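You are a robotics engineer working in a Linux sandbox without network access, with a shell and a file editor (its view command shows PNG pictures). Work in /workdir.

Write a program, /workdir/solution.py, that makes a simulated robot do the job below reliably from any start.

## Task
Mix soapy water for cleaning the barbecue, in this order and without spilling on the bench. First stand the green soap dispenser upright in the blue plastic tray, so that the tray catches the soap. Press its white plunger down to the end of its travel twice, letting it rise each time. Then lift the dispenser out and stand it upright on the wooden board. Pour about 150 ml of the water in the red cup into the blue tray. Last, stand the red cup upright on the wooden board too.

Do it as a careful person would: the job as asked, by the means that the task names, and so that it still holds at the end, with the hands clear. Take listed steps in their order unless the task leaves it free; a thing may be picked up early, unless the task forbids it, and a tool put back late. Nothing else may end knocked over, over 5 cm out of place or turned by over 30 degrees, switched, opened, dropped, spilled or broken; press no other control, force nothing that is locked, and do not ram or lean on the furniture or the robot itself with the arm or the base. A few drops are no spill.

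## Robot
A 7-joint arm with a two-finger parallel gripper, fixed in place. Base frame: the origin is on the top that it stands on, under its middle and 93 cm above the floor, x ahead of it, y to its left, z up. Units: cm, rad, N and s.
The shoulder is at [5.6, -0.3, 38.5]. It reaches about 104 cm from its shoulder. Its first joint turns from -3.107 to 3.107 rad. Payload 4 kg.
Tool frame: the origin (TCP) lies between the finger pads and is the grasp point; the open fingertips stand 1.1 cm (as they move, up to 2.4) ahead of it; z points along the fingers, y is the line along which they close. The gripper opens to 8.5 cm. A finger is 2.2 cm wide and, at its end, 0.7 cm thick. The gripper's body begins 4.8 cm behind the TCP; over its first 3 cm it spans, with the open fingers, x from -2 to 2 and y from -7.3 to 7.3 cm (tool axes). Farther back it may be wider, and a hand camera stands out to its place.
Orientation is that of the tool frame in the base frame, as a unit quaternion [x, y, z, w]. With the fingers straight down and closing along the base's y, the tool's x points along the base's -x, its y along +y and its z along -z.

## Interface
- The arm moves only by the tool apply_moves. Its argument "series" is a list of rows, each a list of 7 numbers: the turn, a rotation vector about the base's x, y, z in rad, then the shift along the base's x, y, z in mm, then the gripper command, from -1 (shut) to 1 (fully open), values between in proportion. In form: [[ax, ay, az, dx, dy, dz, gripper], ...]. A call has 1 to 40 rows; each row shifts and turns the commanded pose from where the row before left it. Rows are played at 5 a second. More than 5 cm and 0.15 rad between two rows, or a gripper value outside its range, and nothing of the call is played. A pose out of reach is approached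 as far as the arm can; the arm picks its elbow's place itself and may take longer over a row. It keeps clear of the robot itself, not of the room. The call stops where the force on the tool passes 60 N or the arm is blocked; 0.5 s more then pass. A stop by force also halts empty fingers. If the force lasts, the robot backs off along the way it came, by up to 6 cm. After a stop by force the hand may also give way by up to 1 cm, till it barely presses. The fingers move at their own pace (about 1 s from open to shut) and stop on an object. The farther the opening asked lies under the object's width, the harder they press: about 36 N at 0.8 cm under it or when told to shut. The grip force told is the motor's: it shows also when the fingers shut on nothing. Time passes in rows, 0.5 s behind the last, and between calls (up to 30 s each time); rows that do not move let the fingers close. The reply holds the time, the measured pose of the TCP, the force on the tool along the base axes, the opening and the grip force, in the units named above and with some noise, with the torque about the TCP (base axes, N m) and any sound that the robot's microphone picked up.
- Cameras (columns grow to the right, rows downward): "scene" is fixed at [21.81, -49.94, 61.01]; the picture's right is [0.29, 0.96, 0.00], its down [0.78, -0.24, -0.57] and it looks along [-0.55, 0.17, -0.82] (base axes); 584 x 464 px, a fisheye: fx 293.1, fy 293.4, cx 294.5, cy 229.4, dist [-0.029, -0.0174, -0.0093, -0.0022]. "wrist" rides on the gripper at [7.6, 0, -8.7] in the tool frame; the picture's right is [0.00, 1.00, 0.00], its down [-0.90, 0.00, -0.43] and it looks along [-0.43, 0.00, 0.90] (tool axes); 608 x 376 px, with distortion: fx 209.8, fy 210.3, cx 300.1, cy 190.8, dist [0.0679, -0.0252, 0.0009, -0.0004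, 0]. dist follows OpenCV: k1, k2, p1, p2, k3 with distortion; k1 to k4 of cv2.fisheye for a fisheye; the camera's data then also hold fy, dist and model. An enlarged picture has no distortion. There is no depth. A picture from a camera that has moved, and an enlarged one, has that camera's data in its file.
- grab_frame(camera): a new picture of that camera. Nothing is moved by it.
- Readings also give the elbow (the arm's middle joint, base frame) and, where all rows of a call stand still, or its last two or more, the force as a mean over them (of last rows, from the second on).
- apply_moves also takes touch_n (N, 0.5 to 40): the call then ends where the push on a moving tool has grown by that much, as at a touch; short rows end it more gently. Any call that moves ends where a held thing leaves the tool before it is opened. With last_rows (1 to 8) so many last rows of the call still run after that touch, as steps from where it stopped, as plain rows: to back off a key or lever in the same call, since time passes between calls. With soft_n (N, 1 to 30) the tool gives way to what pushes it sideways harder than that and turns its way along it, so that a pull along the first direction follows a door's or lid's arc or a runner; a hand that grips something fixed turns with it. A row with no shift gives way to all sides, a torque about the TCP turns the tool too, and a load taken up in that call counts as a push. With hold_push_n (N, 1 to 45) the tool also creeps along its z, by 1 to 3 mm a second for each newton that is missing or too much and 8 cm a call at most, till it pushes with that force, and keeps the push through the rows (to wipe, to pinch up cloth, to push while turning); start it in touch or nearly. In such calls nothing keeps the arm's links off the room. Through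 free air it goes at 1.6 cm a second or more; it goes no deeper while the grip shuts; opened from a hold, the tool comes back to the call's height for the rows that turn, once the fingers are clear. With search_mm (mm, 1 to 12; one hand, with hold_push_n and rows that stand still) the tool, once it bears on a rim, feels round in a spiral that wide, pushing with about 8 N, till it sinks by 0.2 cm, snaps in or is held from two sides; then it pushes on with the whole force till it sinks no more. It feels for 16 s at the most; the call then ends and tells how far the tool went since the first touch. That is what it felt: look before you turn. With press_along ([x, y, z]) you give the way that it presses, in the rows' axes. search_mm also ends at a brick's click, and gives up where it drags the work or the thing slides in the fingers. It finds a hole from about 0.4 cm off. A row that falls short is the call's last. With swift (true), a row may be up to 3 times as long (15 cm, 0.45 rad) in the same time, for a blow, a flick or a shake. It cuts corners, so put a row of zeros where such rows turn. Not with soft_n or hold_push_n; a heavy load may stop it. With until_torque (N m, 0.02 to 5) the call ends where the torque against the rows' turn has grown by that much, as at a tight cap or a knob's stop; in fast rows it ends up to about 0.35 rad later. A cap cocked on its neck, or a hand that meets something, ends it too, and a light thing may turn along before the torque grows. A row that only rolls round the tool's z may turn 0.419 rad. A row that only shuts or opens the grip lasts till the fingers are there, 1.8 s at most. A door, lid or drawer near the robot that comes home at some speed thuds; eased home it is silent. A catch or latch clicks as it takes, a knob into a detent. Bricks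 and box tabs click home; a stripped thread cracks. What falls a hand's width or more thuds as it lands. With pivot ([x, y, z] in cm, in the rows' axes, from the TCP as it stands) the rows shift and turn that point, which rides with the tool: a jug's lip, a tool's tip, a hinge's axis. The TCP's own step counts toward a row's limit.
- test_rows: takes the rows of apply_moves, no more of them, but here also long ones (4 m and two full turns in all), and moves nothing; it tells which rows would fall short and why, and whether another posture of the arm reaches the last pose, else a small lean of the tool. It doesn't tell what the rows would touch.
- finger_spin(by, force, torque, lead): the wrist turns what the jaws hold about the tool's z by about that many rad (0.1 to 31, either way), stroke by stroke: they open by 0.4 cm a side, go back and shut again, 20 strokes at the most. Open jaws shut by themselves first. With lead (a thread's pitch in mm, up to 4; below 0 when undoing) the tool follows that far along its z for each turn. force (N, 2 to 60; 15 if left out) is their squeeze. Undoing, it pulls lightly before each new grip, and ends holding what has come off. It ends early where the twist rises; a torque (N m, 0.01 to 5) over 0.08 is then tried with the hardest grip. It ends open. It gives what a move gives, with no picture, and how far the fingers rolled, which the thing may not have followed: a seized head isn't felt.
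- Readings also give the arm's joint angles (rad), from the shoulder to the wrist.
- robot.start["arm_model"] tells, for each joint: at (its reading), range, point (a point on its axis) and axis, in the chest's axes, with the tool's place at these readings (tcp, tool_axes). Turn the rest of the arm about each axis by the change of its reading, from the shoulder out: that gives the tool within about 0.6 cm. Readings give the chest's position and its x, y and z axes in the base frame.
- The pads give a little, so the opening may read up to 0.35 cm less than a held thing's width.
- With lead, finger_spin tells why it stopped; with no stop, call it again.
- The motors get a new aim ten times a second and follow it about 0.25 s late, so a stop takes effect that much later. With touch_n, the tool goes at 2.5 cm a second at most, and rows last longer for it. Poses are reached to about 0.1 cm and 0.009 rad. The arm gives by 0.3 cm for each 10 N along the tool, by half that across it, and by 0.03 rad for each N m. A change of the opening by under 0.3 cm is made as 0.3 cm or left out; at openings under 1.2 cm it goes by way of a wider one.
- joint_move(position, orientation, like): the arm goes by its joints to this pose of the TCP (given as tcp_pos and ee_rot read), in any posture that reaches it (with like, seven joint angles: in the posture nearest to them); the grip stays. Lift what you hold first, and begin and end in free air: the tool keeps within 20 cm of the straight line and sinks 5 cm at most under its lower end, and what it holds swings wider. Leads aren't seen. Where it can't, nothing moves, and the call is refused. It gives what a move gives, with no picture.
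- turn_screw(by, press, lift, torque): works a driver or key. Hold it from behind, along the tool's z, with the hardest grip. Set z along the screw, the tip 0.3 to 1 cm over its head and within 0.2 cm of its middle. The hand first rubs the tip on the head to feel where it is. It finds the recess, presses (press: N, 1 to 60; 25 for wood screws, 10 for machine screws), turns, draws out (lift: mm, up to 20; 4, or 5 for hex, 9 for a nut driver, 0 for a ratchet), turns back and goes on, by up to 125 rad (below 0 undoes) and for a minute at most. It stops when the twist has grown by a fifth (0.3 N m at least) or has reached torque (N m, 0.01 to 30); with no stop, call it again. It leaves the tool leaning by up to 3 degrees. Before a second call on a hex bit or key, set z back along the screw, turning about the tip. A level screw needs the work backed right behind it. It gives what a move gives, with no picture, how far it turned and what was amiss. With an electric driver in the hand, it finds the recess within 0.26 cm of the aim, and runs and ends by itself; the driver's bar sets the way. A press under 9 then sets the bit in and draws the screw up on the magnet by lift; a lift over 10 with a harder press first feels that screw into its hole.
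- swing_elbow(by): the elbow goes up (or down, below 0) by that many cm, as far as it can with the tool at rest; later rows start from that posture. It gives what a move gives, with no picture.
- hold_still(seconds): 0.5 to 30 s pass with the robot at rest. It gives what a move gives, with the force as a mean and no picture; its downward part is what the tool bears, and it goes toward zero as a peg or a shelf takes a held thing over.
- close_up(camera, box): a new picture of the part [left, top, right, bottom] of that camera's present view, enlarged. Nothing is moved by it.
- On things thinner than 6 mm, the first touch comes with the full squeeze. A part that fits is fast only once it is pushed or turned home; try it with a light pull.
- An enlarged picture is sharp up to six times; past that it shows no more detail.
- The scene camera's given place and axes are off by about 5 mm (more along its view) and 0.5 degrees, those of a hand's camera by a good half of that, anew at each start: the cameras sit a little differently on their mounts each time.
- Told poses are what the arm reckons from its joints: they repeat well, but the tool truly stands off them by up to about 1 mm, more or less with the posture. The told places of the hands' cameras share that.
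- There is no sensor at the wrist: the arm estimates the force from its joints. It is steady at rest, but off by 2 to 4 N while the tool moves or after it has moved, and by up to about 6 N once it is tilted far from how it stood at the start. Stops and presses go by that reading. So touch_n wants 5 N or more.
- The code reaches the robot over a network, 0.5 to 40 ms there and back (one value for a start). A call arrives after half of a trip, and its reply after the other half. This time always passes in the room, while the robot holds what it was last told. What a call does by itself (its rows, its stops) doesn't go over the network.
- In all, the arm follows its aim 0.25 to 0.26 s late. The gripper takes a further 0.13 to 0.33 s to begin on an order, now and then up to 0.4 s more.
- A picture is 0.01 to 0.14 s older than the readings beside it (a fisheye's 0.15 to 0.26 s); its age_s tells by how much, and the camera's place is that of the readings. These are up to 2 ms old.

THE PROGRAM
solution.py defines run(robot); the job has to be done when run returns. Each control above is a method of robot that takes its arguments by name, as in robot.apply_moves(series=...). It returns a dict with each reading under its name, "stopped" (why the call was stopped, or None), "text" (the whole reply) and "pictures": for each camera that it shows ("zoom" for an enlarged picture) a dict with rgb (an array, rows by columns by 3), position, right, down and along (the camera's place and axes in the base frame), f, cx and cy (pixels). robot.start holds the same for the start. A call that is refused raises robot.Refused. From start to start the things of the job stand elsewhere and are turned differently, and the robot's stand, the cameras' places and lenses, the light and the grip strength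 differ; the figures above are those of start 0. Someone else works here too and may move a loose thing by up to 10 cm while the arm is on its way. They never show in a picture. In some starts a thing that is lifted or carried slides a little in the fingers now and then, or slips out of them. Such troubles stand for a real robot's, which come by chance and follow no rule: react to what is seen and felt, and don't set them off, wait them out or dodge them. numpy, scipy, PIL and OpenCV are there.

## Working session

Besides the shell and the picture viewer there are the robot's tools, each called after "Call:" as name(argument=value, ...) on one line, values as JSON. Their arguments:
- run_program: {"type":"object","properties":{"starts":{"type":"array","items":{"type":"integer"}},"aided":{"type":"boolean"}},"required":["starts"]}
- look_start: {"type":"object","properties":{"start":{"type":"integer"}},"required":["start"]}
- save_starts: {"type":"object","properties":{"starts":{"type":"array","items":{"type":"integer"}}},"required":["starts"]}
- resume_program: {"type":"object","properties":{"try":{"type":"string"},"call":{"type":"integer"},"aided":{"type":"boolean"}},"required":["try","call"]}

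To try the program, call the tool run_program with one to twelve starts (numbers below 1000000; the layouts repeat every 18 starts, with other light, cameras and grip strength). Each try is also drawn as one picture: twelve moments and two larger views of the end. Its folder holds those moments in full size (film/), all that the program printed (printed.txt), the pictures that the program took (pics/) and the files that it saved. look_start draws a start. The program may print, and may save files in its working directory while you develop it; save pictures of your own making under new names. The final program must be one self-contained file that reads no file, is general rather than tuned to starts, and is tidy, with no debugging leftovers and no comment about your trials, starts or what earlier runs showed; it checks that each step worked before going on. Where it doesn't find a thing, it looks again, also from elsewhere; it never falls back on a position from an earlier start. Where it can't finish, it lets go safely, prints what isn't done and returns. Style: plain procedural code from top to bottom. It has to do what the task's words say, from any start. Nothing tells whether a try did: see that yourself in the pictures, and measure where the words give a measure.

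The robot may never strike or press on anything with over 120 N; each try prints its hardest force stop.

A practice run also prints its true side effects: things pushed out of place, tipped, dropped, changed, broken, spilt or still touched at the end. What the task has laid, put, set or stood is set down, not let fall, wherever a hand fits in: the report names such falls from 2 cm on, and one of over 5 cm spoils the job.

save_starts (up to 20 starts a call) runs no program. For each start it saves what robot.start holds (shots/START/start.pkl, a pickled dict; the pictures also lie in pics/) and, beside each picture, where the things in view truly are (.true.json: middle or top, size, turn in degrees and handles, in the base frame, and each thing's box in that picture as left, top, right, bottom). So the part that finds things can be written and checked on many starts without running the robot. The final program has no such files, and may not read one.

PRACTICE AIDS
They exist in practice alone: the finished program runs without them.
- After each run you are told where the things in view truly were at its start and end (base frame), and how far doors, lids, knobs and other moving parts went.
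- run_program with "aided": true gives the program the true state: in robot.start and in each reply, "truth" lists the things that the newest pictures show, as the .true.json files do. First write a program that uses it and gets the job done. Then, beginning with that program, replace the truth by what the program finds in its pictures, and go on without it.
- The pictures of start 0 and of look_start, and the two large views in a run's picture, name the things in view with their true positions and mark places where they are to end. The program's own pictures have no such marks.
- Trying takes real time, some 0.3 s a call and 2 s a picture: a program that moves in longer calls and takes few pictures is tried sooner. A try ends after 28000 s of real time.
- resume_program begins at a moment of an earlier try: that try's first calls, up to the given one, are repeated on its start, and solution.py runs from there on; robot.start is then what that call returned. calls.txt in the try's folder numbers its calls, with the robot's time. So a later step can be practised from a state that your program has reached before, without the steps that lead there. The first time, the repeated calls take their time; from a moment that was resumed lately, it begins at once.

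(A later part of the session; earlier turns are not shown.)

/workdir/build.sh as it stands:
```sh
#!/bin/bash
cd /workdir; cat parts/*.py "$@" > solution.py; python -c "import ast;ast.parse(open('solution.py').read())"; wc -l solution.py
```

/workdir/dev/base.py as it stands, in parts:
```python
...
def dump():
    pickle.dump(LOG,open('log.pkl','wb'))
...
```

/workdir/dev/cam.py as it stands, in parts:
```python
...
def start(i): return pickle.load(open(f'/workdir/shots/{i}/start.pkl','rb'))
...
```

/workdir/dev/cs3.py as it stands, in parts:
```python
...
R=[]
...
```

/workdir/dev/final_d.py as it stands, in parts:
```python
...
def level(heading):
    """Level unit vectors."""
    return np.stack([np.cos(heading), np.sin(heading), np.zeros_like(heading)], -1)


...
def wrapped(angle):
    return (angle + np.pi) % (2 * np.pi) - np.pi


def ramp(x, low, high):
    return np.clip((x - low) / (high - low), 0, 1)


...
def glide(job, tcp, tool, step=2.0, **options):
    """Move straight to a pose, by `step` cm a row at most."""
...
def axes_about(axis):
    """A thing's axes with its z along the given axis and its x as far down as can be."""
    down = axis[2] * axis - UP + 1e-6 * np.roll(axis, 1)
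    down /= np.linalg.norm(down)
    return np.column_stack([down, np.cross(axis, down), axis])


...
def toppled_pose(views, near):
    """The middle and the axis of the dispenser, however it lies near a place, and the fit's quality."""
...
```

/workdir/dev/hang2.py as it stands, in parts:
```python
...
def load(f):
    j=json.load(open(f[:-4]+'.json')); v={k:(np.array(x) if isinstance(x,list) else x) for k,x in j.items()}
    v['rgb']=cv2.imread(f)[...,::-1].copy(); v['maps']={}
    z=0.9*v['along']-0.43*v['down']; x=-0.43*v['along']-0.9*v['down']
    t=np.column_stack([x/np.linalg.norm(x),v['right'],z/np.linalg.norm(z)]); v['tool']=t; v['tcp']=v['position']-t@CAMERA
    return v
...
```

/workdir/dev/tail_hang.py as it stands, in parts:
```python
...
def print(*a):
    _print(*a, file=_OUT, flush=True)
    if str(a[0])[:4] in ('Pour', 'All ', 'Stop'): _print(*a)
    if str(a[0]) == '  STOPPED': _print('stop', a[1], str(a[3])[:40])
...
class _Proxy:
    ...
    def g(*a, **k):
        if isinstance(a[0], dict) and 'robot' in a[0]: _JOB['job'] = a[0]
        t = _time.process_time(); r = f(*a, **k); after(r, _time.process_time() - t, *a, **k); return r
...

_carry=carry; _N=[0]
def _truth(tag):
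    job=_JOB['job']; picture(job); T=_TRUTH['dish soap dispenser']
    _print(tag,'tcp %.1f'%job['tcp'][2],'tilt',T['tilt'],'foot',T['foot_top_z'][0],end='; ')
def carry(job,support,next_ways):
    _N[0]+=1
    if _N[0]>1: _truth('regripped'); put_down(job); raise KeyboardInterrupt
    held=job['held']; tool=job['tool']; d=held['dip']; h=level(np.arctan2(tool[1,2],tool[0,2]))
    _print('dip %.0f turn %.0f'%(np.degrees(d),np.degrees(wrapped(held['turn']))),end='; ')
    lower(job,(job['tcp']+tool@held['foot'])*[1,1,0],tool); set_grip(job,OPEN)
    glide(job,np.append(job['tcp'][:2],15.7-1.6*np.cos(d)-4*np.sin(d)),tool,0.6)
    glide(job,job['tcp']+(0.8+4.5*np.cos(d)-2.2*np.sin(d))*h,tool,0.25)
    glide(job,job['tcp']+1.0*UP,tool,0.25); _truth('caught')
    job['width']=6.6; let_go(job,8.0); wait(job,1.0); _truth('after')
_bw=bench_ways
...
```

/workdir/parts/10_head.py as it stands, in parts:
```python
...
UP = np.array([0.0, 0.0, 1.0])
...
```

Call:
run_program(starts=[551,546,549,554,556,557], aided=true)

```text
start 551: the program ran to its end; ended at 173 s after 106 calls; force stops 0; side effects: none; picture: runs/052_start551/film.png
truly, at the start (base frame, cm): dish soap dispenser middle [23.1, -19.7, 6.6], turned 83.0 degrees; blue plastic tray middle [52.3, -19.0, 2.8], turned 167.0 degrees; dish soap pump middle [24.3, -19.9, 16.5], slid to -0.0 (shut 0.0, open 1.3); wooden board middle [73.5, -58.2, 1.1], turned -108.0 degrees; plastic cup middle [37.2, 6.4, 5.0], turned 88.0 degrees
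truly, at the end (base frame, cm): dish soap dispenser middle [34.2, -6.1, 6.6], turned 133.0 degrees; blue plastic tray middle [52.3, -19.0, 2.8], turned 167.0 degrees; dish soap pump middle [35.1, -5.2, 16.5], slid to -0.0 (shut 0.0, open 1.3); wooden board middle [73.5, -58.2, 1.1], turned -108.0 degrees; plastic cup middle [37.2, 6.4, 5.0], turned 88.0 degrees
truly, parts that move: dish soap pump slides from 0 (shut) to 13 (open) mm: -0 at the start, -0 to -0 on the way, -0 at the end
dip 33 turn -56; caught tcp 13.1 tilt 7 foot 0.2; HANGS tcp 17.5 tilt 8 foot 4.5; after tcp 14.7 tilt 0 foot 0.0; regripped tcp 13.2 tilt 0 foot 5.6;

start 546: the program ran to its end; ended at 197 s after 119 calls; force stops 0; side effects: none; picture: runs/052_start546/film.png
truly, at the start (base frame, cm): dish soap dispenser middle [5.7, -24.3, 6.6], turned -68.0 degrees; blue plastic tray middle [8.9, -42.6, 2.8], turned 11.0 degrees; dish soap pump middle [4.6, -24.8, 16.5], slid to -0.0 (shut 0.0, open 1.3); wooden board middle [11.0, -84.4, 1.1], turned -150.0 degrees; plastic cup middle [33.7, 1.1, 5.0], turned -74.0 degrees
truly, at the end (base frame, cm): dish soap dispenser middle [-2.1, -23.0, 6.6], turned -109.0 degrees; blue plastic tray middle [8.9, -42.6, 2.8], turned 11.0 degrees; dish soap pump middle [-3.3, -22.6, 16.5], slid to -0.0 (shut 0.0, open 1.3); wooden board middle [11.0, -84.4, 1.1], turned -150.0 degrees; plastic cup middle [33.7, 1.1, 5.0], turned -74.0 degrees
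truly, parts that move: dish soap pump slides from 0 (shut) to 13 (open) mm: -0 at the start, -0 to 0.4 on the way, -0 at the end; top bench drawer slides from 0 (shut) to 330 (open) mm: 0 at the start, 0 to 0 on the way, 0 at the end
dip 27 turn 22; caught tcp 13.4 tilt 7 foot 0.2; HANGS tcp 17.0 tilt 8 foot 3.7; after tcp 14.9 tilt 0 foot 0.0; regripped tcp 13.2 tilt 0 foot 5.6;

start 549: the program ran to its end; ended at 238 s after 150 calls; force stops 0; side effects: none; picture: runs/052_start549/film.png
truly, at the start (base frame, cm): dish soap dispenser middle [0.6, 33.3, 6.6], turned 52.0 degrees; blue plastic tray middle [28.0, 19.1, 2.8], turned -100.0 degrees; dish soap pump middle [1.6, 32.5, 16.5], slid to -0.0 (shut 0.0, open 1.3); wooden board middle [21.2, -37.8, 1.1], turned 70.0 degrees; plastic cup middle [14.9, 49.5, 5.0], turned 111.0 degrees
truly, at the end (base frame, cm): dish soap dispenser middle [27.9, 37.0, 6.6], turned 27.0 degrees; blue plastic tray middle [28.0, 19.1, 2.8], turned -100.0 degrees; dish soap pump middle [28.5, 35.9, 16.5], slid to -0.0 (shut 0.0, open 1.3); wooden board middle [21.2, -37.8, 1.1], turned 70.0 degrees; plastic cup middle [14.9, 49.5, 5.0], turned 111.0 degrees; washing-up liquid middle [25.0, 66.9, 11.3], turned 0.0 degrees
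truly, parts that move: dish soap pump slides from 0 (shut) to 13 (open) mm: -0 at the start, -0 to -0 on the way, -0 at the end
dip 42 turn -22; caught tcp 12.7 tilt 9 foot 0.3; HANGS tcp 18.2 tilt 6 foot 6.0; after tcp 14.2 tilt 0 foot 0.0; regripped tcp 13.6 tilt 1 foot 5.4;

start 554: the program ran to its end; ended at 214 s after 128 calls; force stops 0; side effects: none; picture: runs/052_start554/film.png
truly, at the start (base frame, cm): dish soap dispenser middle [20.2, 34.2, 6.6], turned -167.0 degrees; blue plastic tray middle [28.9, 13.7, 2.8], turned -175.0 degrees; dish soap pump middle [19.9, 35.4, 16.5], slid to -0.0 (shut 0.0, open 1.3); wooden board middle [3.2, -36.3, 1.1], turned 111.0 degrees; plastic cup middle [18.5, 45.7, 5.0], turned 62.0 degrees
truly, at the end (base frame, cm): dish soap dispenser middle [28.0, 31.0, 6.6], turned 150.0 degrees; blue plastic tray middle [28.9, 13.7, 2.8], turned -175.0 degrees; dish soap pump middle [28.7, 32.1, 16.5], slid to -0.0 (shut 0.0, open 1.3); wooden board middle [3.2, -36.3, 1.1], turned 111.0 degrees; plastic cup middle [18.5, 45.7, 5.0], turned 62.0 degrees; washing-up liquid middle [25.0, 65.2, 11.3], turned 0.0 degrees
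truly, parts that move: dish soap pump slides from 0 (shut) to 13 (open) mm: -0 at the start, -0 to -0 on the way, -0 at the end
dip 33 turn 94; caught tcp 13.1 tilt 6 foot 0.5; HANGS tcp 17.5 tilt 6 foot 4.8; after tcp 14.6 tilt 0 foot 0.0; regripped tcp 13.2 tilt 0 foot 5.5;

start 556: the program ran to its end; ended at 232 s after 144 calls; force stops 0; side effects: none; picture: runs/052_start556/film.png
truly, at the start (base frame, cm): dish soap dispenser middle [46.2, -18.0, 6.6], turned -17.0 degrees; blue plastic tray middle [49.8, -41.8, 2.8], turned 126.0 degrees; dish soap pump middle [45.8, -19.2, 16.5], slid to -0.0 (shut 0.0, open 1.3); wooden board middle [76.9, -69.3, 1.1], turned 161.0 degrees; plastic cup middle [25.7, -21.3, 5.0], turned -45.0 degrees
truly, at the end (base frame, cm): dish soap dispenser middle [55.9, -18.1, 6.6], turned 142.0 degrees; blue plastic tray middle [49.8, -41.8, 2.8], turned 126.0 degrees; dish soap pump middle [56.6, -17.2, 16.5], slid to -0.0 (shut 0.0, open 1.3); wooden board middle [76.9, -69.3, 1.1], turned 161.0 degrees; plastic cup middle [25.7, -21.3, 5.0], turned -45.0 degrees; washing-up liquid middle [23.3, 12.0, 11.3], turned 45.0 degrees
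truly, parts that move: dish soap pump slides from 0 (shut) to 13 (open) mm: -0 at the start, -0 to -0 on the way, -0 at the end
stop 39 stopped in row 6: the held thing left th
dip 33 turn 12; caught tcp 13.1 tilt 6 foot 0.4; HANGS tcp 17.4 tilt 7 foot 4.5; after tcp 14.7 tilt 0 foot 0.0; regripped tcp 13.0 tilt 1 foot 5.4;

start 557: the program ran to its end; ended at 161 s after 97 calls; force stops 0; side effects: none; picture: runs/052_start557/film.png
truly, at the start (base frame, cm): dish soap dispenser middle [90.1, 2.2, 6.6], turned 119.0 degrees; blue plastic tray middle [55.3, 10.4, 2.8], turned -179.0 degrees; dish soap pump middle [91.2, 2.8, 16.5], slid to -0.0 (shut 0.0, open 1.3); wooden board middle [27.8, -10.5, 1.1], turned -80.0 degrees; plastic cup middle [95.5, -13.7, 5.0], turned 130.0 degrees
truly, at the end (base frame, cm): dish soap dispenser middle [83.1, 2.9, 6.6], turned 150.0 degrees; blue plastic tray middle [55.3, 10.4, 2.8], turned -179.0 degrees; dish soap pump middle [83.8, 3.9, 16.5], slid to -0.0 (shut 0.0, open 1.3); wooden board middle [27.8, -10.5, 1.1], turned -80.0 degrees; plastic cup middle [95.5, -13.7, 5.0], turned 130.0 degrees
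truly, parts that move: dish soap pump slides from 0 (shut) to 13 (open) mm: -0 at the start, -0 to 0.3 on the way, -0 at the end
dip 27 turn 48; caught tcp 13.5 tilt 6 foot 0.2; HANGS tcp 17.2 tilt 6 foot 3.9; after tcp 15.0 tilt 0 foot 0.0; regripped tcp 13.1 tilt 0 foot 5.4;
```

```bash
cd /workdir && python - <<'EOF'
t=open('dev/tail_hang.py').read()
old=t[t.index("    glide(job,np.append(job['tcp'][:2],15.7"):t.index("    job['width']=6.6")]
new='''    if _MODE[0]=='spout':
        glide(job,job['tcp']+1.0*h+4*UP,tool,0.5); glide(job,np.append(job['tcp'][:2],15.3),tool,0.3); _truth('caught')
    else:
'''+''.join('    '+l+'\n' for l in old.splitlines())
t=t.replace(old,new)
t=t.replace("_carry=carry;","""_MODE=['']
_sc=spout_cost
def spout_cost(turn,dip):
    if _N[0]: return _sc(turn,dip)
    if _MODE[0]=='spout': return _sc(turn,dip)+30*ramp(np.abs(np.abs(wrapped(turn))-1.8),0.2,0.6)
    return _sc(turn,dip)+20*(dip>0.4)
_sv=survey
def survey(job,views):
    _MODE[0]=_MODE[0] or ('palm' if job['robot'].start['truth'] and _TRUTH.get('dish soap dispenser',{'centre':[0]})['centre'][0]>55 else 'spout')
    _print(_MODE[0],end=' '); _sv(job,views)
_carry=carry;""")
open('dev/tail_hang2.py','w').write(t)
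EOF
./build.sh dev/tail_hang2.py
```

```text
1637 solution.py
```

Call:
run_program(starts=[561,562,568,574,570,573], aided=true)

```text
start 561: the program ran to its end; ended at 104 s after 68 calls; force stops 0; side effects: soap bottle tipped; picture: runs/053_start561/film.png
truly, at the start (base frame, cm): dish soap dispenser middle [32.7, 12.1, 6.6], turned 105.0 degrees; blue plastic tray middle [58.2, 8.8, 2.8], turned -153.0 degrees; dish soap pump middle [33.9, 12.4, 16.5], slid to -0.0 (shut 0.0, open 1.3); wooden board middle [102.3, 8.3, 1.1], turned -78.0 degrees; plastic cup middle [15.0, 31.7, 5.0], turned -56.0 degrees
truly, at the end (base frame, cm): dish soap dispenser middle [29.6, 14.2, 3.8], turned 117.0 degrees; blue plastic tray middle [58.2, 8.8, 2.8], turned -153.0 degrees; dish soap pump middle [20.8, 9.6, 4.9], slid to -0.0 (shut 0.0, open 1.3); wooden board middle [102.3, 8.3, 1.1], turned -78.0 degrees; plastic cup middle [15.0, 31.7, 5.0], turned -56.0 degrees
truly, parts that move: dish soap pump slides from 0 (shut) to 13 (open) mm: -0 at the start, -0 to -0 on the way, -0 at the end
spout dip 27 turn 94; caught tcp 15.2 tilt 6 foot -0.1; after tcp 18.8 tilt 90 foot -0.7; Stopped: found no way to the toppled dispenser. Not done: stand the dispenser in the tray; press its plunger twice; stand the dispenser on the board; pour the water into the tray; stand the cup on the board.

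start 562: the program ran to its end; ended at 193 s after 124 calls; force stops 0; side effects: none; picture: runs/053_start562/film.png
truly, at the start (base frame, cm): dish soap dispenser middle [24.2, 18.8, 6.6], turned -44.0 degrees; blue plastic tray middle [28.1, 53.3, 2.8], turned -38.0 degrees; dish soap pump middle [23.3, 17.9, 16.5], slid to -0.0 (shut 0.0, open 1.3); wooden board middle [57.6, 72.7, 1.1], turned -88.0 degrees; plastic cup middle [20.0, 40.0, 5.0], turned -8.0 degrees
truly, at the end (base frame, cm): dish soap dispenser middle [31.1, 23.4, 6.6], turned 7.0 degrees; blue plastic tray middle [28.1, 53.3, 2.8], turned -38.0 degrees; dish soap pump middle [31.3, 22.2, 16.5], slid to -0.0 (shut 0.0, open 1.3); wooden board middle [57.6, 72.7, 1.1], turned -88.0 degrees; plastic cup middle [20.0, 40.0, 5.0], turned -8.0 degrees; washing-up liquid middle [-16.5, 11.8, 11.3], turned 135.0 degrees
truly, parts that move: dish soap pump slides from 0 (shut) to 13 (open) mm: -0 at the start, -0 to -0 on the way, -0 at the end
spout dip 42 turn -94; caught tcp 15.2 tilt 0 foot 0.0; after tcp 20.6 tilt 0 foot 0.0; regripped tcp 13.1 tilt 0 foot 5.5;

start 568: the program ran to its end; ended at 315 s after 196 calls; force stops 0; side effects: soap bottle tipped; picture: runs/053_start568/film.png
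truly, at the start (base frame, cm): dish soap dispenser middle [47.9, 0.1, 6.6], turned 166.0 degrees; blue plastic tray middle [49.1, 24.6, 2.8], turned 89.0 degrees; dish soap pump middle [48.2, 1.3, 16.5], slid to -0.0 (shut 0.0, open 1.3); wooden board middle [82.8, 11.6, 1.1], turned 140.0 degrees; plastic cup middle [32.8, 29.9, 5.0], turned -69.0 degrees
truly, at the end (base frame, cm): dish soap dispenser middle [18.8, -5.3, 3.8], turned 150.0 degrees; blue plastic tray middle [49.1, 24.6, 2.8], turned 89.0 degrees; dish soap pump middle [14.1, -13.9, 4.9], slid to -0.0 (shut 0.0, open 1.3); wooden board middle [82.8, 11.6, 1.1], turned 140.0 degrees; plastic cup middle [32.8, 29.9, 5.0], turned -69.0 degrees
truly, parts that move: dish soap pump slides from 0 (shut) to 13 (open) mm: -0 at the start, -0 to -0 on the way, -0 at the end; right bench door turns from 0 (shut) to 88 (open) degrees: 0 at the start, 0 to 0 on the way, 0 at the end
spout dip 27 turn 116; caught tcp 15.2 tilt 28 foot -0.1; after tcp 18.9 tilt 90 foot -0.6; HANGS tcp 14.8 tilt 90 foot 11.2; HANGS tcp 15.1 tilt 90 foot 10.4; Stopped: could not set the toppled dispenser upright. Not done: stand the dispenser in the tray; press its plunger twice; stand the dispenser on the board; pour the water into the tray; stand the cup on the board.

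start 574: the program ran to its end; ended at 389 s after 228 calls; force stops 0; side effects: spilled 10 ml or g; something was spilt; picture: runs/053_start574/film.png
truly, at the start (base frame, cm): dish soap dispenser middle [46.2, -18.0, 6.6], turned -17.0 degrees; blue plastic tray middle [49.9, -41.8, 2.8], turned 126.0 degrees; dish soap pump middle [45.8, -19.2, 16.5], slid to -0.0 (shut 0.0, open 1.3); wooden board middle [76.9, -69.3, 1.1], turned 161.0 degrees; plastic cup middle [25.7, -21.3, 5.0], turned -45.0 degrees
truly, at the end (base frame, cm): dish soap dispenser middle [45.5, -8.1, 6.6], turned 117.0 degrees; blue plastic tray middle [49.9, -41.8, 2.8], turned 126.0 degrees; dish soap pump middle [46.6, -7.6, 16.5], slid to -0.0 (shut 0.0, open 1.3); wooden board middle [76.9, -69.3, 1.1], turned 161.0 degrees; plastic cup middle [25.7, -21.3, 5.0], turned -45.0 degrees; washing-up liquid middle [23.3, 12.0, 11.3], turned 45.0 degrees
truly, parts that move: dish soap pump slides from 0 (shut) to 13 (open) mm: -0 at the start, -0 to 6.9 on the way, -0 at the end
spout dip 33 turn -128; caught tcp 15.3 tilt 20 foot -0.3; HANGS tcp 19.7 tilt 38 foot 3.7; after tcp 14.6 tilt 90 foot -0.3; HANGS tcp 16.3 tilt 91 foot 12.0; HANGS tcp 15.5 tilt 96 foot 9.6; Stopped: could not set the toppled dispenser upright. Not done: stand the dispenser in the tray; press its plunger twice; stand the dispenser on the board; pour the water into the tray; stand the cup on the board.

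start 570: the program ran to its end; ended at 164 s after 98 calls; force stops 0; side effects: none; picture: runs/053_start570/film.png
truly, at the start (base frame, cm): dish soap dispenser middle [98.8, 14.6, 6.6], turned 11.0 degrees; blue plastic tray middle [68.8, 10.6, 2.8], turned -91.0 degrees; dish soap pump middle [99.0, 13.4, 16.5], slid to -0.0 (shut 0.0, open 1.3); wooden board middle [34.0, -3.0, 1.1], turned 56.0 degrees; plastic cup middle [104.2, -9.8, 5.0], turned -20.0 degrees
truly, at the end (base frame, cm): dish soap dispenser middle [81.0, -15.9, 6.6], turned -9.0 degrees; blue plastic tray middle [68.8, 10.6, 2.8], turned -91.0 degrees; dish soap pump middle [80.8, -17.1, 16.5], slid to -0.0 (shut 0.0, open 1.3); wooden board middle [34.0, -3.0, 1.1], turned 56.0 degrees; plastic cup middle [104.2, -9.8, 5.0], turned -20.0 degrees
truly, parts that move: dish soap pump slides from 0 (shut) to 13 (open) mm: -0 at the start, -0 to 0.4 on the way, -0 at the end
palm dip 22 turn -66; caught tcp 12.9 tilt 2 foot 0.0; HANGS tcp 16.6 tilt 9 foot 2.8; after tcp 15.1 tilt 0 foot 0.0; regripped tcp 13.1 tilt 0 foot 5.5;

start 573: the program ran to its end; ended at 161 s after 97 calls; force stops 0; side effects: none; picture: runs/053_start573/film.png
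truly, at the start (base frame, cm): dish soap dispenser middle [58.3, 44.4, 6.6], turned 2.0 degrees; blue plastic tray middle [35.0, 43.9, 2.8], turned -141.0 degrees; dish soap pump middle [58.4, 43.1, 16.5], slid to -0.0 (shut 0.0, open 1.3); wooden board middle [35.5, 7.9, 1.1], turned -139.0 degrees; plastic cup middle [63.5, 55.7, 5.0], turned 73.0 degrees
truly, at the end (base frame, cm): dish soap dispenser middle [68.9, 37.0, 6.6], turned -11.0 degrees; blue plastic tray middle [35.0, 43.9, 2.8], turned -141.0 degrees; dish soap pump middle [68.7, 35.8, 16.5], slid to -0.0 (shut 0.0, open 1.3); wooden board middle [35.5, 7.9, 1.1], turned -139.0 degrees; plastic cup middle [63.5, 55.7, 5.0], turned 73.0 degrees; washing-up liquid middle [92.7, 64.5, 11.3], turned -45.0 degrees
truly, parts that move: dish soap pump slides from 0 (shut) to 13 (open) mm: -0 at the start, -0 to 1.8 on the way, -0 at the end
palm dip 22 turn -58; caught tcp 13.7 tilt 9 foot 0.0; HANGS tcp 16.6 tilt 7 foot 3.0; after tcp 15.1 tilt 0 foot 0.0; regripped tcp 13.2 tilt 1 foot 5.4;
```

```bash
cd /workdir && for s in 568 574; do echo == $s; awk '/let_go/{f=1} f' runs/053_start$s/debug.txt | grep -v -E "travel|route|stances" | cut -c1-170 | head -48; done
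```

```text
== 568
[ 59  88.3s] let_go [] -> None tcp [43.07  4.16 18.93] w 8.48 q [ 0.62  0.99 -0.41  2.42 -1.53 -1.45 -0.23] 0.0s
   toppled [45.88  0.57  3.86] [-0.54 -0.84  0.06] q0.69 2.5s true [45.3, 0.3, 3.8] 90 pump [39.8, -7.9, 4.9]
[ 77 112.8s] look tray(0.27,-0.57,-1) q0.98 s1.00 m0.8 
[ 77 112.8s] look boar(0.46,-0.06,0) q0.49 s0.04 UNSEEN MOVED tray(0.27,-0.57,-1)
[ 88 136.0s] let_go [] -> None tcp [44.02 -1.98 16.94] w 8.48 q [-0.54  0.56 -0.41  2.15 -0.    0.38 -1.96] 0.0s
   toppled [45.96  0.46  2.96] [-0.46 -0.55  0.7 ] q0.40 2.9s true [45.7, 0.9, 3.8] 90 pump [40.2, -7.3, 4.9]
[103 157.2s] look tray(0.10,-0.70,-1) q0.95 s1.00 m0.2 
[103 157.2s] look boar(1.14,0.32,0) q0.45 s1.00 m0.8 MOVED tray(0.10,-0.70,-1)
[122 190.4s] load grip 6.7 foot z 4.7 true 4.1 tilt 45
[125 196.0s] lower [] -> True tcp [39.26 -0.99  6.66] w 7.49 q [ 1.06  1.63  1.2   1.57  2.54 -1.37  1.26] 0.1s
[127 199.9s] let_go [] -> None tcp [44.47  7.83 13.17] w 8.51 q [ 1.04  1.54  1.26  1.26  2.62 -1.68  1.15] 0.0s
   toppled [37.36 -4.28  4.88] [-0.46 -0.87  0.17] q0.64 2.6s true [37.0, -4.5, 3.8] 90 pump [32.5, -13.3, 4.9]
[144 224.8s] look tray(-0.11,-0.53,-1) q0.98 s0.85 m0.3 
[144 224.8s] look boar(-0.46,-0.68,0) q0.42 s1.00 m1.9 MOVED tray(-0.11,-0.53,-1)
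[153 244.8s] let_go [] -> None tcp [37.95 -7.47 16.7 ] w 8.51 q [-0.12  0.58  0.44  2.12 -0.65  0.79 -1.05] 0.0s
   toppled [37.3  -4.51  3.2 ] [-0.42 -0.72  0.54] q0.41 2.5s true [37.0, -4.5, 3.8] 90 pump [32.5, -13.2, 4.9]
[169 268.0s] look tray(0.19,-0.44,-1) q0.95 s1.00 m0.3 
[169 268.0s] look boar(1.40,0.32,0) q0.44 s1.00 m2.1 MOVED tray(0.19,-0.44,-1)
[189 304.9s] load grip 6.8 foot z 4.8 true 3.9 tilt 34
[194 311.2s] load grip 6.7 foot z 0.5 true -0.5 tilt 34
[194 311.2s] lower [] -> True tcp [22.24 -0.74  7.2 ] w 7.84 q [ 0.9   1.46  0.85  1.85 -0.52  1.32 -2.25] 0.1s
[196 315.1s] let_go [] -> None tcp [31.49  4.61 12.69] w 8.51 q [ 0.86  1.38  0.92  1.54 -0.42  1.66 -2.36] 0.0s
Stopped: could not set the toppled dispenser upright. Not done: stand the dispenser in the tray; press its plunger twice; stand the dispenser on the board; pour the water
== 574
[ 61 106.1s] let_go [] -> None tcp [ 35.71 -20.91  14.64] w 8.51 q [-1.12  1.01  0.13  1.78  2.3  -1.31 -0.21] 4.3s
   toppled [ 43.73 -10.51   2.25] [-0.22  0.56  0.8 ] q0.36 2.5s true [43.7, -10.5, 3.8] 90 pump [41.2, -1.0, 4.9]
[ 83 139.8s] look tray(-0.15,0.32,0) q0.96 s0.07 UNSEEN MOVED disp(0.19,-1.19,-33)
[ 83 139.8s] look boar(0.14,0.41,0) q0.00 s0.00 UNSEEN MOVED disp(0.19,-1.19,-33)
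[ 95 165.5s] let_go [] -> None tcp [ 45.48 -14.82  14.75] w 8.51 q [-1.03  1.02 -0.92  1.64 -2.59 -1.08 -1.21] 0.0s
   toppled [ 44.22 -10.68   3.71] [-0.27  0.96  0.05] q0.66 2.8s true [44.1, -10.4, 3.7] 90 pump [41.7, -0.8, 4.9]
[111 189.6s] look tray(-0.15,0.32,0) q0.79 s0.08 UNSEEN 
[111 189.6s] look boar(0.14,0.41,0) q0.00 s0.00 UNSEEN 
[124 216.2s] let_go [] -> None tcp [44.79 -5.13 16.85] w 8.51 q [-0.11  0.7  -0.45  1.97  0.92  0.95  0.91] 0.0s
   toppled [ 44.29 -10.98   4.29] [ 0.24 -0.96  0.14] q0.42 2.6s true [44.1, -10.5, 3.8] 90 pump [41.6, -0.9, 4.9]
[151 260.1s] look tray(-0.15,0.32,0) q0.94 s0.11 UNSEEN 
[151 260.1s] look boar(0.14,0.41,0) q0.00 s0.00 UNSEEN 
[174 300.9s] load grip 7.2 foot z 4.2 true 2.3 tilt 151
[179 306.4s] load grip 7.3 foot z 1.9 true 0.6 tilt 137
[179 306.4s] lower [] -> False tcp [ 49.51 -12.44   9.2 ] w 7.42 q [-0.89  1.24  0.02  1.67  2.01 -1.27 -0.22] 0.1s
[182 312.6s] let_go [] -> None tcp [ 44.01 -21.83  14.05] w 8.51 q [-1.04  1.19  0.11  1.52  2.17 -1.51 -0.32] 0.0s
   toppled [ 39.65 -15.55   3.64] [ 0.27 -0.96 -0.  ] q0.78 2.6s true [39.8, -16.3, 3.8] 90 pump [41.4, -26.1, 3.2]
[197 334.4s] look tray(-0.26,0.54,0) q0.97 s0.96 m0.2 MOVED disp(-2.37,2.08,133)
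[197 334.4s] look boar(0.24,-0.57,-0) q0.35 s0.59 m1.0 MOVED tray(-0.26,0.54,0) MOVED disp(-2.37,2.08,133)
      spout 300 clarity 0.04
[222 378.4s] load grip 6.0 foot z 5.5 true 5.1 tilt 6
[226 385.2s] lower [] -> True tcp [45.51 -8.01  5.95] w 7.42 q [-0.99  1.39 -0.45  1.41 -0.33  1.21  2.53] 0.1s
[228 389.3s] let_go [] -> None tcp [ 45.48 -18.76  11.34] w 8.48 q [-1.06  1.36 -0.43  1.13 -0.28  1.54  2.47] 0.0s
Stopped: could not set the toppled dispenser upright. Not done: stand the dispenser in the tray; press its plunger twice; stand the dispenser on the board; pour the water
```

View /workdir/runs/053_start574/film.png

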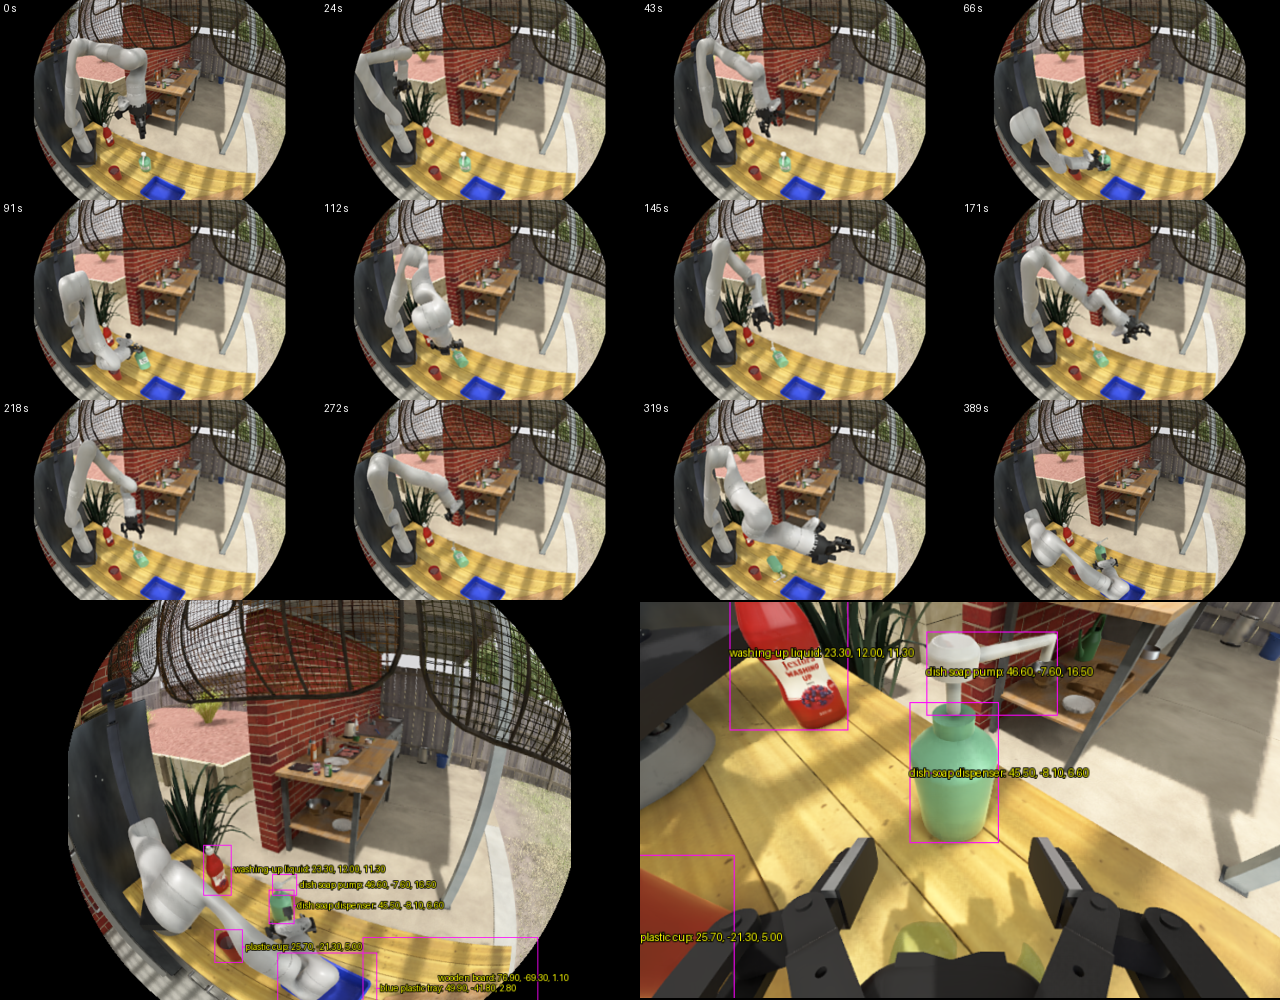

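```bash
cd /workdir && cat > dev/top1.py <<'EOF'
import pickle,sys,numpy as np
from scipy.spatial.transform import Rotation as R
np.set_printoptions(precision=2,suppress=True,linewidth=200)
for run,rng in (('053_start568',[(84,88),(149,153),(108,114)]),('053_start574',[(120,124),(216,220)])):
    D=pickle.load(open(f'runs/{run}/log.pkl','rb'))
    for n,name,k,r in D['log']:
        if any(a<=n<=b for a,b in rng) and name=='apply_moves':
            T={t['name']:t for t in r.get('truth',[])}; d=T.get('dish soap dispenser'); t=R.from_quat(r['ee_rot']).as_matrix()
            print(run[-3:],n,len(k['series']),k.get('touch_n'),r['tcp_pos'],'F',r['wrist_force'],'w',r['width'],(r['stopped'] or '')[:75], d and (np.array(d['centre'])-r['tcp_pos'])@t, 'z',t[:,2])
EOF
python dev/top1.py; ls dev | grep -i -E "top|up|right|lying|fall"; cat dev/slipouts.txt | wc -l; grep -l "toppled" runs/*/debug.txt | wc -l
```

```text
568 85 1 None [44.17, -1.64, 15.63] F [0.6, 1.3, 0.5] w 8.48  [ 0.52  0.1  12.03] z [ 0.12  0.19 -0.97]
568 86 25 8 [45.58, 0.32, 5.14] F [-0.1, 1.7, -0.7] w 8.48 stopped in row 25: the force on the tool changed by as much as was asked; t [-0.23  0.22  1.43] z [ 0.13  0.19 -0.97]
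568 87 4 None [45.56, 0.33, 5.15] F [0.1, 1.5, -0.8] w 8.48  [-0.23  0.2   1.44] z [ 0.13  0.19 -0.97]
568 88 9 None [44.02, -1.98, 16.94] F [-0.3, 1.2, 0.8] w 8.48  [-0.2   0.21 13.55] z [ 0.13  0.19 -0.97]
568 114 1 None [47.51, 2.45, 14.59] F [0.1, 1.5, 0.2] w 8.48  [ 0.21  0.36 11.04] z [-0.13 -0.15 -0.98]
568 150 2 None [37.79, -7.3, 15.94] F [1.3, 1.2, -0.3] w 8.51  [ 0.46  0.03 12.48] z [-0.04  0.25 -0.97]
568 151 24 8 [37.26, -4.41, 5.11] F [-0.3, 1.2, 3.2] w 8.51 stopped in row 24: the force on the tool changed by as much as was asked; t [ 0.46 -0.05  1.25] z [-0.05  0.25 -0.97]
568 152 4 None [37.33, -4.41, 5.15] F [0.2, 1.7, 2.4] w 8.51  [0.51 0.01 1.29] z [-0.05  0.26 -0.96]
568 153 8 None [37.95, -7.47, 16.7] F [1.0, 1.2, 0.5] w 8.51  [ 0.63  0.04 13.26] z [-0.04  0.26 -0.96]
574 121 2 None [44.62, -6.04, 14.5] F [0.9, 1.0, -1.6] w 8.51  [ 0.77  0.19 11.63] z [-0.04 -0.44 -0.9 ]
574 122 25 8 [44.38, -10.22, 5.95] F [3.0, 1.2, 2.7] w 8.51 stopped in row 23: the force on the tool changed by as much as was asked; t [0.68 0.02 2.08] z [-0.04 -0.42 -0.91]
574 123 4 None [44.23, -10.2, 5.94] F [3.5, 0.4, 2.0] w 8.51  [0.62 0.17 2.07] z [-0.04 -0.43 -0.9 ]
574 124 8 None [44.79, -5.13, 16.85] F [1.9, -0.4, -2.5] w 8.51  [ 0.79  0.13 14.11] z [-0.04 -0.43 -0.9 ]
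cup1024.png
top1.py
topple.py
upr.py
47
69
```

```bash
cd /workdir && grep -H "toppled \[" runs/*/debug.txt | grep true | awk '{print}' | grep -v -E "\] [0-3] pump" | sed 's/runs\///; s/\/debug.txt://; s/  */ /g' | cut -c1-150 | head -60
```

```text
022_start10 toppled [69.43 20.86 6.13] [ 0.26 -0.96 0.05] q0.71 2.3s true [69.5, 20.4, 5.9] 90 pump [73.4, 11.3, 6.0]
022_start2 toppled [ 11.45 -61.74 9.5 ] [ 0.87 -0.5 0. ] q0.00 2.3s true [52.0, -167.4, -89.2] 90 pump [43.5, -162.3, -89.8]
022_start6 toppled [ -1.46 -35.29 3.57] [-0.95 -0.3 -0.02] q0.61 2.3s true [-2.0, -35.3, 3.7] 90 pump [-11.8, -36.8, 3.5]
022_start6 toppled [ -1.46 -35.31 3.5 ] [-0.95 -0.3 -0.02] q0.59 2.3s true [-2.0, -35.3, 3.7] 90 pump [-11.8, -36.8, 3.5]
022_start6 toppled [ -1.42 -35.3 3.71] [-0.95 -0.3 -0.02] q0.61 2.3s true [-2.0, -35.3, 3.7] 90 pump [-11.8, -36.8, 3.5]
022_start6 toppled [ -1.38 -35.3 3.46] [-0.95 -0.3 -0.01] q0.60 2.3s true [-2.0, -35.3, 3.7] 90 pump [-11.8, -36.8, 3.5]
022_start6 toppled [ -1.45 -35.29 3.64] [-0.95 -0.3 -0.01] q0.62 2.1s true [-2.0, -35.3, 3.7] 90 pump [-11.8, -36.8, 3.5]
022_start6 toppled [ -1.18 -35.18 3. ] [-0.95 -0.29 0.08] q0.62 2.2s true [-2.0, -35.3, 3.7] 90 pump [-11.8, -36.8, 3.5]
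025_start10 toppled [34.14 10.17 4.2 ] [-0.89 -0.45 0.01] q0.70 3.5s true [33.6, 9.9, 3.8] 90 pump [25.3, 4.5, 3.2]
025_start12 toppled [77.13 12.73 4.78] [-0.67 0.71 0.22] q0.52 3.5s true [76.9, 12.9, 4.7] 81 pump [71.3, 21.0, 6.1]
025_start16 toppled [ 62.29 -29.01 4. ] [ 0.83 0.54 -0.09] q0.62 3.3s true [62.6, -28.8, 3.7] 90 pump [71.5, -24.3, 3.9]
025_start16 toppled [ 62.19 -29.18 3.93] [ 0.83 0.56 -0.05] q0.66 3.3s true [62.6, -28.8, 3.7] 90 pump [71.5, -24.3, 3.8]
025_start17 toppled [50.05 -6.85 3.46] [-0.66 -0.75 -0.02] q0.70 3.5s true [49.9, -7.1, 3.8] 90 pump [42.5, -13.7, 3.5]
025_start9 toppled [ 5.72 34.94 3.64] [-0.94 -0.34 0.04] q0.63 3.5s true [5.8, 34.9, 3.8] 90 pump [-4.0, 33.2, 3.2]
028_start1 toppled [88.37 39.64 10.21] [-0.39 -0.23 0.89] q0.00 2.6s true [47.6, 41.8, -89.2] 90 pump [39.4, 36.3, -89.8]
028_start12 toppled [74.31 23.52 3.07] [ 0.02 -0.42 0.91] q0.09 2.5s true [82.8, 61.2, -89.2] 90 pump [81.3, 71.0, -89.8]
028_start17 toppled [54.21 -7.89 3.7 ] [-0.51 -0.85 0.11] q0.66 2.5s true [54.3, -8.3, 3.8] 90 pump [49.8, -17.2, 4.8]
028_start8 toppled [38.99 24.33 3.75] [-0.78 0.62 0.01] q0.66 2.4s true [38.6, 24.4, 3.7] 90 pump [31.4, 31.3, 4.5]
028_start9 toppled [ 9.26 25.54 3.36] [-0.98 0.17 0.09] q0.63 2.6s true [8.7, 25.7, 3.8] 90 pump [-1.2, 26.5, 4.5]
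051_start546 toppled [ 6.59 -40.41 11.78] [-0.2 0.39 0.9 ] q0.21 2.5s true [12.3, -45.8, 4.9] 83 pump [20.6, -51.3, 5.5]
051_start546 toppled [ 11.77 -45.55 4.64] [ 0.88 -0.47 0.07] q0.64 2.3s true [12.3, -45.8, 4.9] 83 pump [20.6, -51.3, 5.5]
051_start546 toppled [ 11.68 -45.6 4.57] [ 0.88 -0.48 0.05] q0.66 2.8s true [12.2, -45.9, 4.9] 83 pump [20.5, -51.3, 5.5]
051_start546 toppled [ 11.62 -45.64 4.57] [ 0.87 -0.48 0.04] q0.64 2.4s true [12.2, -45.9, 4.9] 83 pump [20.5, -51.4, 5.4]
051_start549 toppled [ 7.32 40.69 10.53] [ 0.76 -0. 0.65] q0.10 2.4s true [140.8, -5.1, -89.2] 90 pump [150.6, -6.7, -89.8]
051_start551 toppled [ 25.34 -19.11 12.61] [-0.45 -0.33 0.83] q0.18 2.5s true [31.1, -7.4, 36.7] 8 pump [33.5, -6.4, 46.3]
051_start556 toppled [33.93 -3.84 3.71] [-0.4 0.91 -0.04] q0.69 2.7s true [33.5, -3.5, 3.8] 90 pump [28.5, 5.0, 3.2]
051_start556 toppled [33.96 -3.93 3.57] [-0.4 0.91 -0. ] q0.68 2.4s true [33.5, -3.5, 3.8] 90 pump [28.5, 5.0, 3.2]
051_start557 toppled [70.68 23.58 9.03] [ 0.43 -0.13 0.89] q0.09 2.8s true [73.6, 26.3, 22.1] 4 pump [75.3, 25.6, 31.8]
053_start561 toppled [29.72 14.28 4.45] [-0.88 -0.46 0.09] q0.46 2.6s true [29.6, 14.2, 3.8] 90 pump [20.8, 9.6, 4.9]
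053_start568 toppled [45.88 0.57 3.86] [-0.54 -0.84 0.06] q0.69 2.5s true [45.3, 0.3, 3.8] 90 pump [39.8, -7.9, 4.9]
053_start568 toppled [45.96 0.46 2.96] [-0.46 -0.55 0.7 ] q0.40 2.9s true [45.7, 0.9, 3.8] 90 pump [40.2, -7.3, 4.9]
053_start568 toppled [37.36 -4.28 4.88] [-0.46 -0.87 0.17] q0.64 2.6s true [37.0, -4.5, 3.8] 90 pump [32.5, -13.3, 4.9]
053_start568 toppled [37.3 -4.51 3.2 ] [-0.42 -0.72 0.54] q0.41 2.5s true [37.0, -4.5, 3.8] 90 pump [32.5, -13.2, 4.9]
053_start574 toppled [ 43.73 -10.51 2.25] [-0.22 0.56 0.8 ] q0.36 2.5s true [43.7, -10.5, 3.8] 90 pump [41.2, -1.0, 4.9]
053_start574 toppled [ 44.22 -10.68 3.71] [-0.27 0.96 0.05] q0.66 2.8s true [44.1, -10.4, 3.7] 90 pump [41.7, -0.8, 4.9]
053_start574 toppled [ 44.29 -10.98 4.29] [ 0.24 -0.96 0.14] q0.42 2.6s true [44.1, -10.5, 3.8] 90 pump [41.6, -0.9, 4.9]
053_start574 toppled [ 39.65 -15.55 3.64] [ 0.27 -0.96 -0. ] q0.78 2.6s true [39.8, -16.3, 3.8] 90 pump [41.4, -26.1, 3.2]
```

```bash
cd /workdir && cat > dev/top2.py <<'EOF'
import glob,pickle,numpy as np
S=[]
for f in sorted(glob.glob('runs/0[2-5]*/log.pkl')):
    try: V=pickle.load(open(f,'rb'))['views']
    except Exception: continue
    grp=[]
    for v in V:
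        T=v['truth'].get('dish soap dispenser'); P=v['truth'].get('dish soap pump'); w=v['view']
        if not T or not P or v.get('held') is not None or w['rgb'].shape[0]!=376 or 'balls' not in w: grp=[]; continue
        c=np.array(T['centre']); d=np.linalg.norm(w['position']-c)
        if not(32<d<60 and 0<c[2]<10 and (c-w['position'])@w['along']/d>0.85): grp=[]; continue
        if grp and np.linalg.norm(grp[-1][1]-c)>0.3: grp=[]
        grp.append((w,c))
        if len(grp)==3:
            if min(np.linalg.norm(grp[i][0]['position']-grp[i-1][0]['position']) for i in range(3))>8:
                S.append((f[5:-8],v['n'],[g[0] for g in grp],c,np.array(P['centre']),T['tilt']))
            grp=[]
L=[s for s in S if s[5]>20]; U=[s for s in S if s[5]<=20]
print(len(L),len(U)); pickle.dump(L+U[::max(1,len(U)//20)],open('dev/top.pkl','wb'))
EOF
python dev/top2.py; cat > dev/top3.py <<'EOF'
import sys,glob,pickle,time,numpy as np
exec(''.join(open(f).read() for f in sorted(glob.glob('/workdir/parts/*.py'))))
np.set_printoptions(precision=2,suppress=True)
bad=0;E=[];t0=time.time();S=pickle.load(open('dev/top.pkl','rb'))
for run,n,views,c,p,tilt in S:
    views=[dict(v,maps={}) for v in views]
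    r=toppled_pose(views,c*[1,1,0]+[4,-3,0]); m,a,q=r[:3]
    ta=(p-c)/np.linalg.norm(p-c); ang=np.degrees(np.arccos(np.clip(a@ta,-1,1))); e=np.linalg.norm(m+0.6*a-c)
    ok=ang<15 and e<1.3; bad+=not ok; E.append((tilt>20,ok,e,q))
    s=''
    if 'spout_roll' in globals() and tilt>20 and ok:
        ax=axes_about(a); roll=spout_roll(views,m,a); sp=ax@level(roll)
        s='spout z %.2f true %.2f'%(sp[2],(p[2]-c[2]-9.9*np.cos(np.radians(tilt)))/1.25)
    if not ok or s and len(sys.argv)>1: print(run,n,'tilt',tilt,'ang %.0f err %.1f q %.2f'%(ang,e,q),s)
E=np.array(E,float)
for k in(1,0): x=E[E[:,0]==k]; print('lying' if k else 'upright',len(x),'ok',x[:,1].sum(),'err',np.median(x[:,2]).round(2),'minq ok',x[x[:,1]>0,3].min().round(2))
print('%.1fs each'%((time.time()-t0)/len(S)))
EOF
OMP_NUM_THREADS=1 python dev/top3.py
```

```text
23 45
028_start17 64 tilt 90 ang 170 err 1.2 q 0.46 
053_start561 68 tilt 90 ang 3 err 1.3 q 0.44 
053_start568 103 tilt 90 ang 37 err 0.8 q 0.40 
053_start568 144 tilt 90 ang 8 err 1.7 q 0.60 
053_start568 169 tilt 90 ang 41 err 1.5 q 0.43 
053_start574 83 tilt 90 ang 46 err 1.3 q 0.36 
053_start574 151 tilt 90 ang 17 err 1.6 q 0.48 
lying 23 ok 16.0 err 0.37 minq ok 0.61
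upright 23 ok 23.0 err 0.43 minq ok 0.37
2.8s each
```

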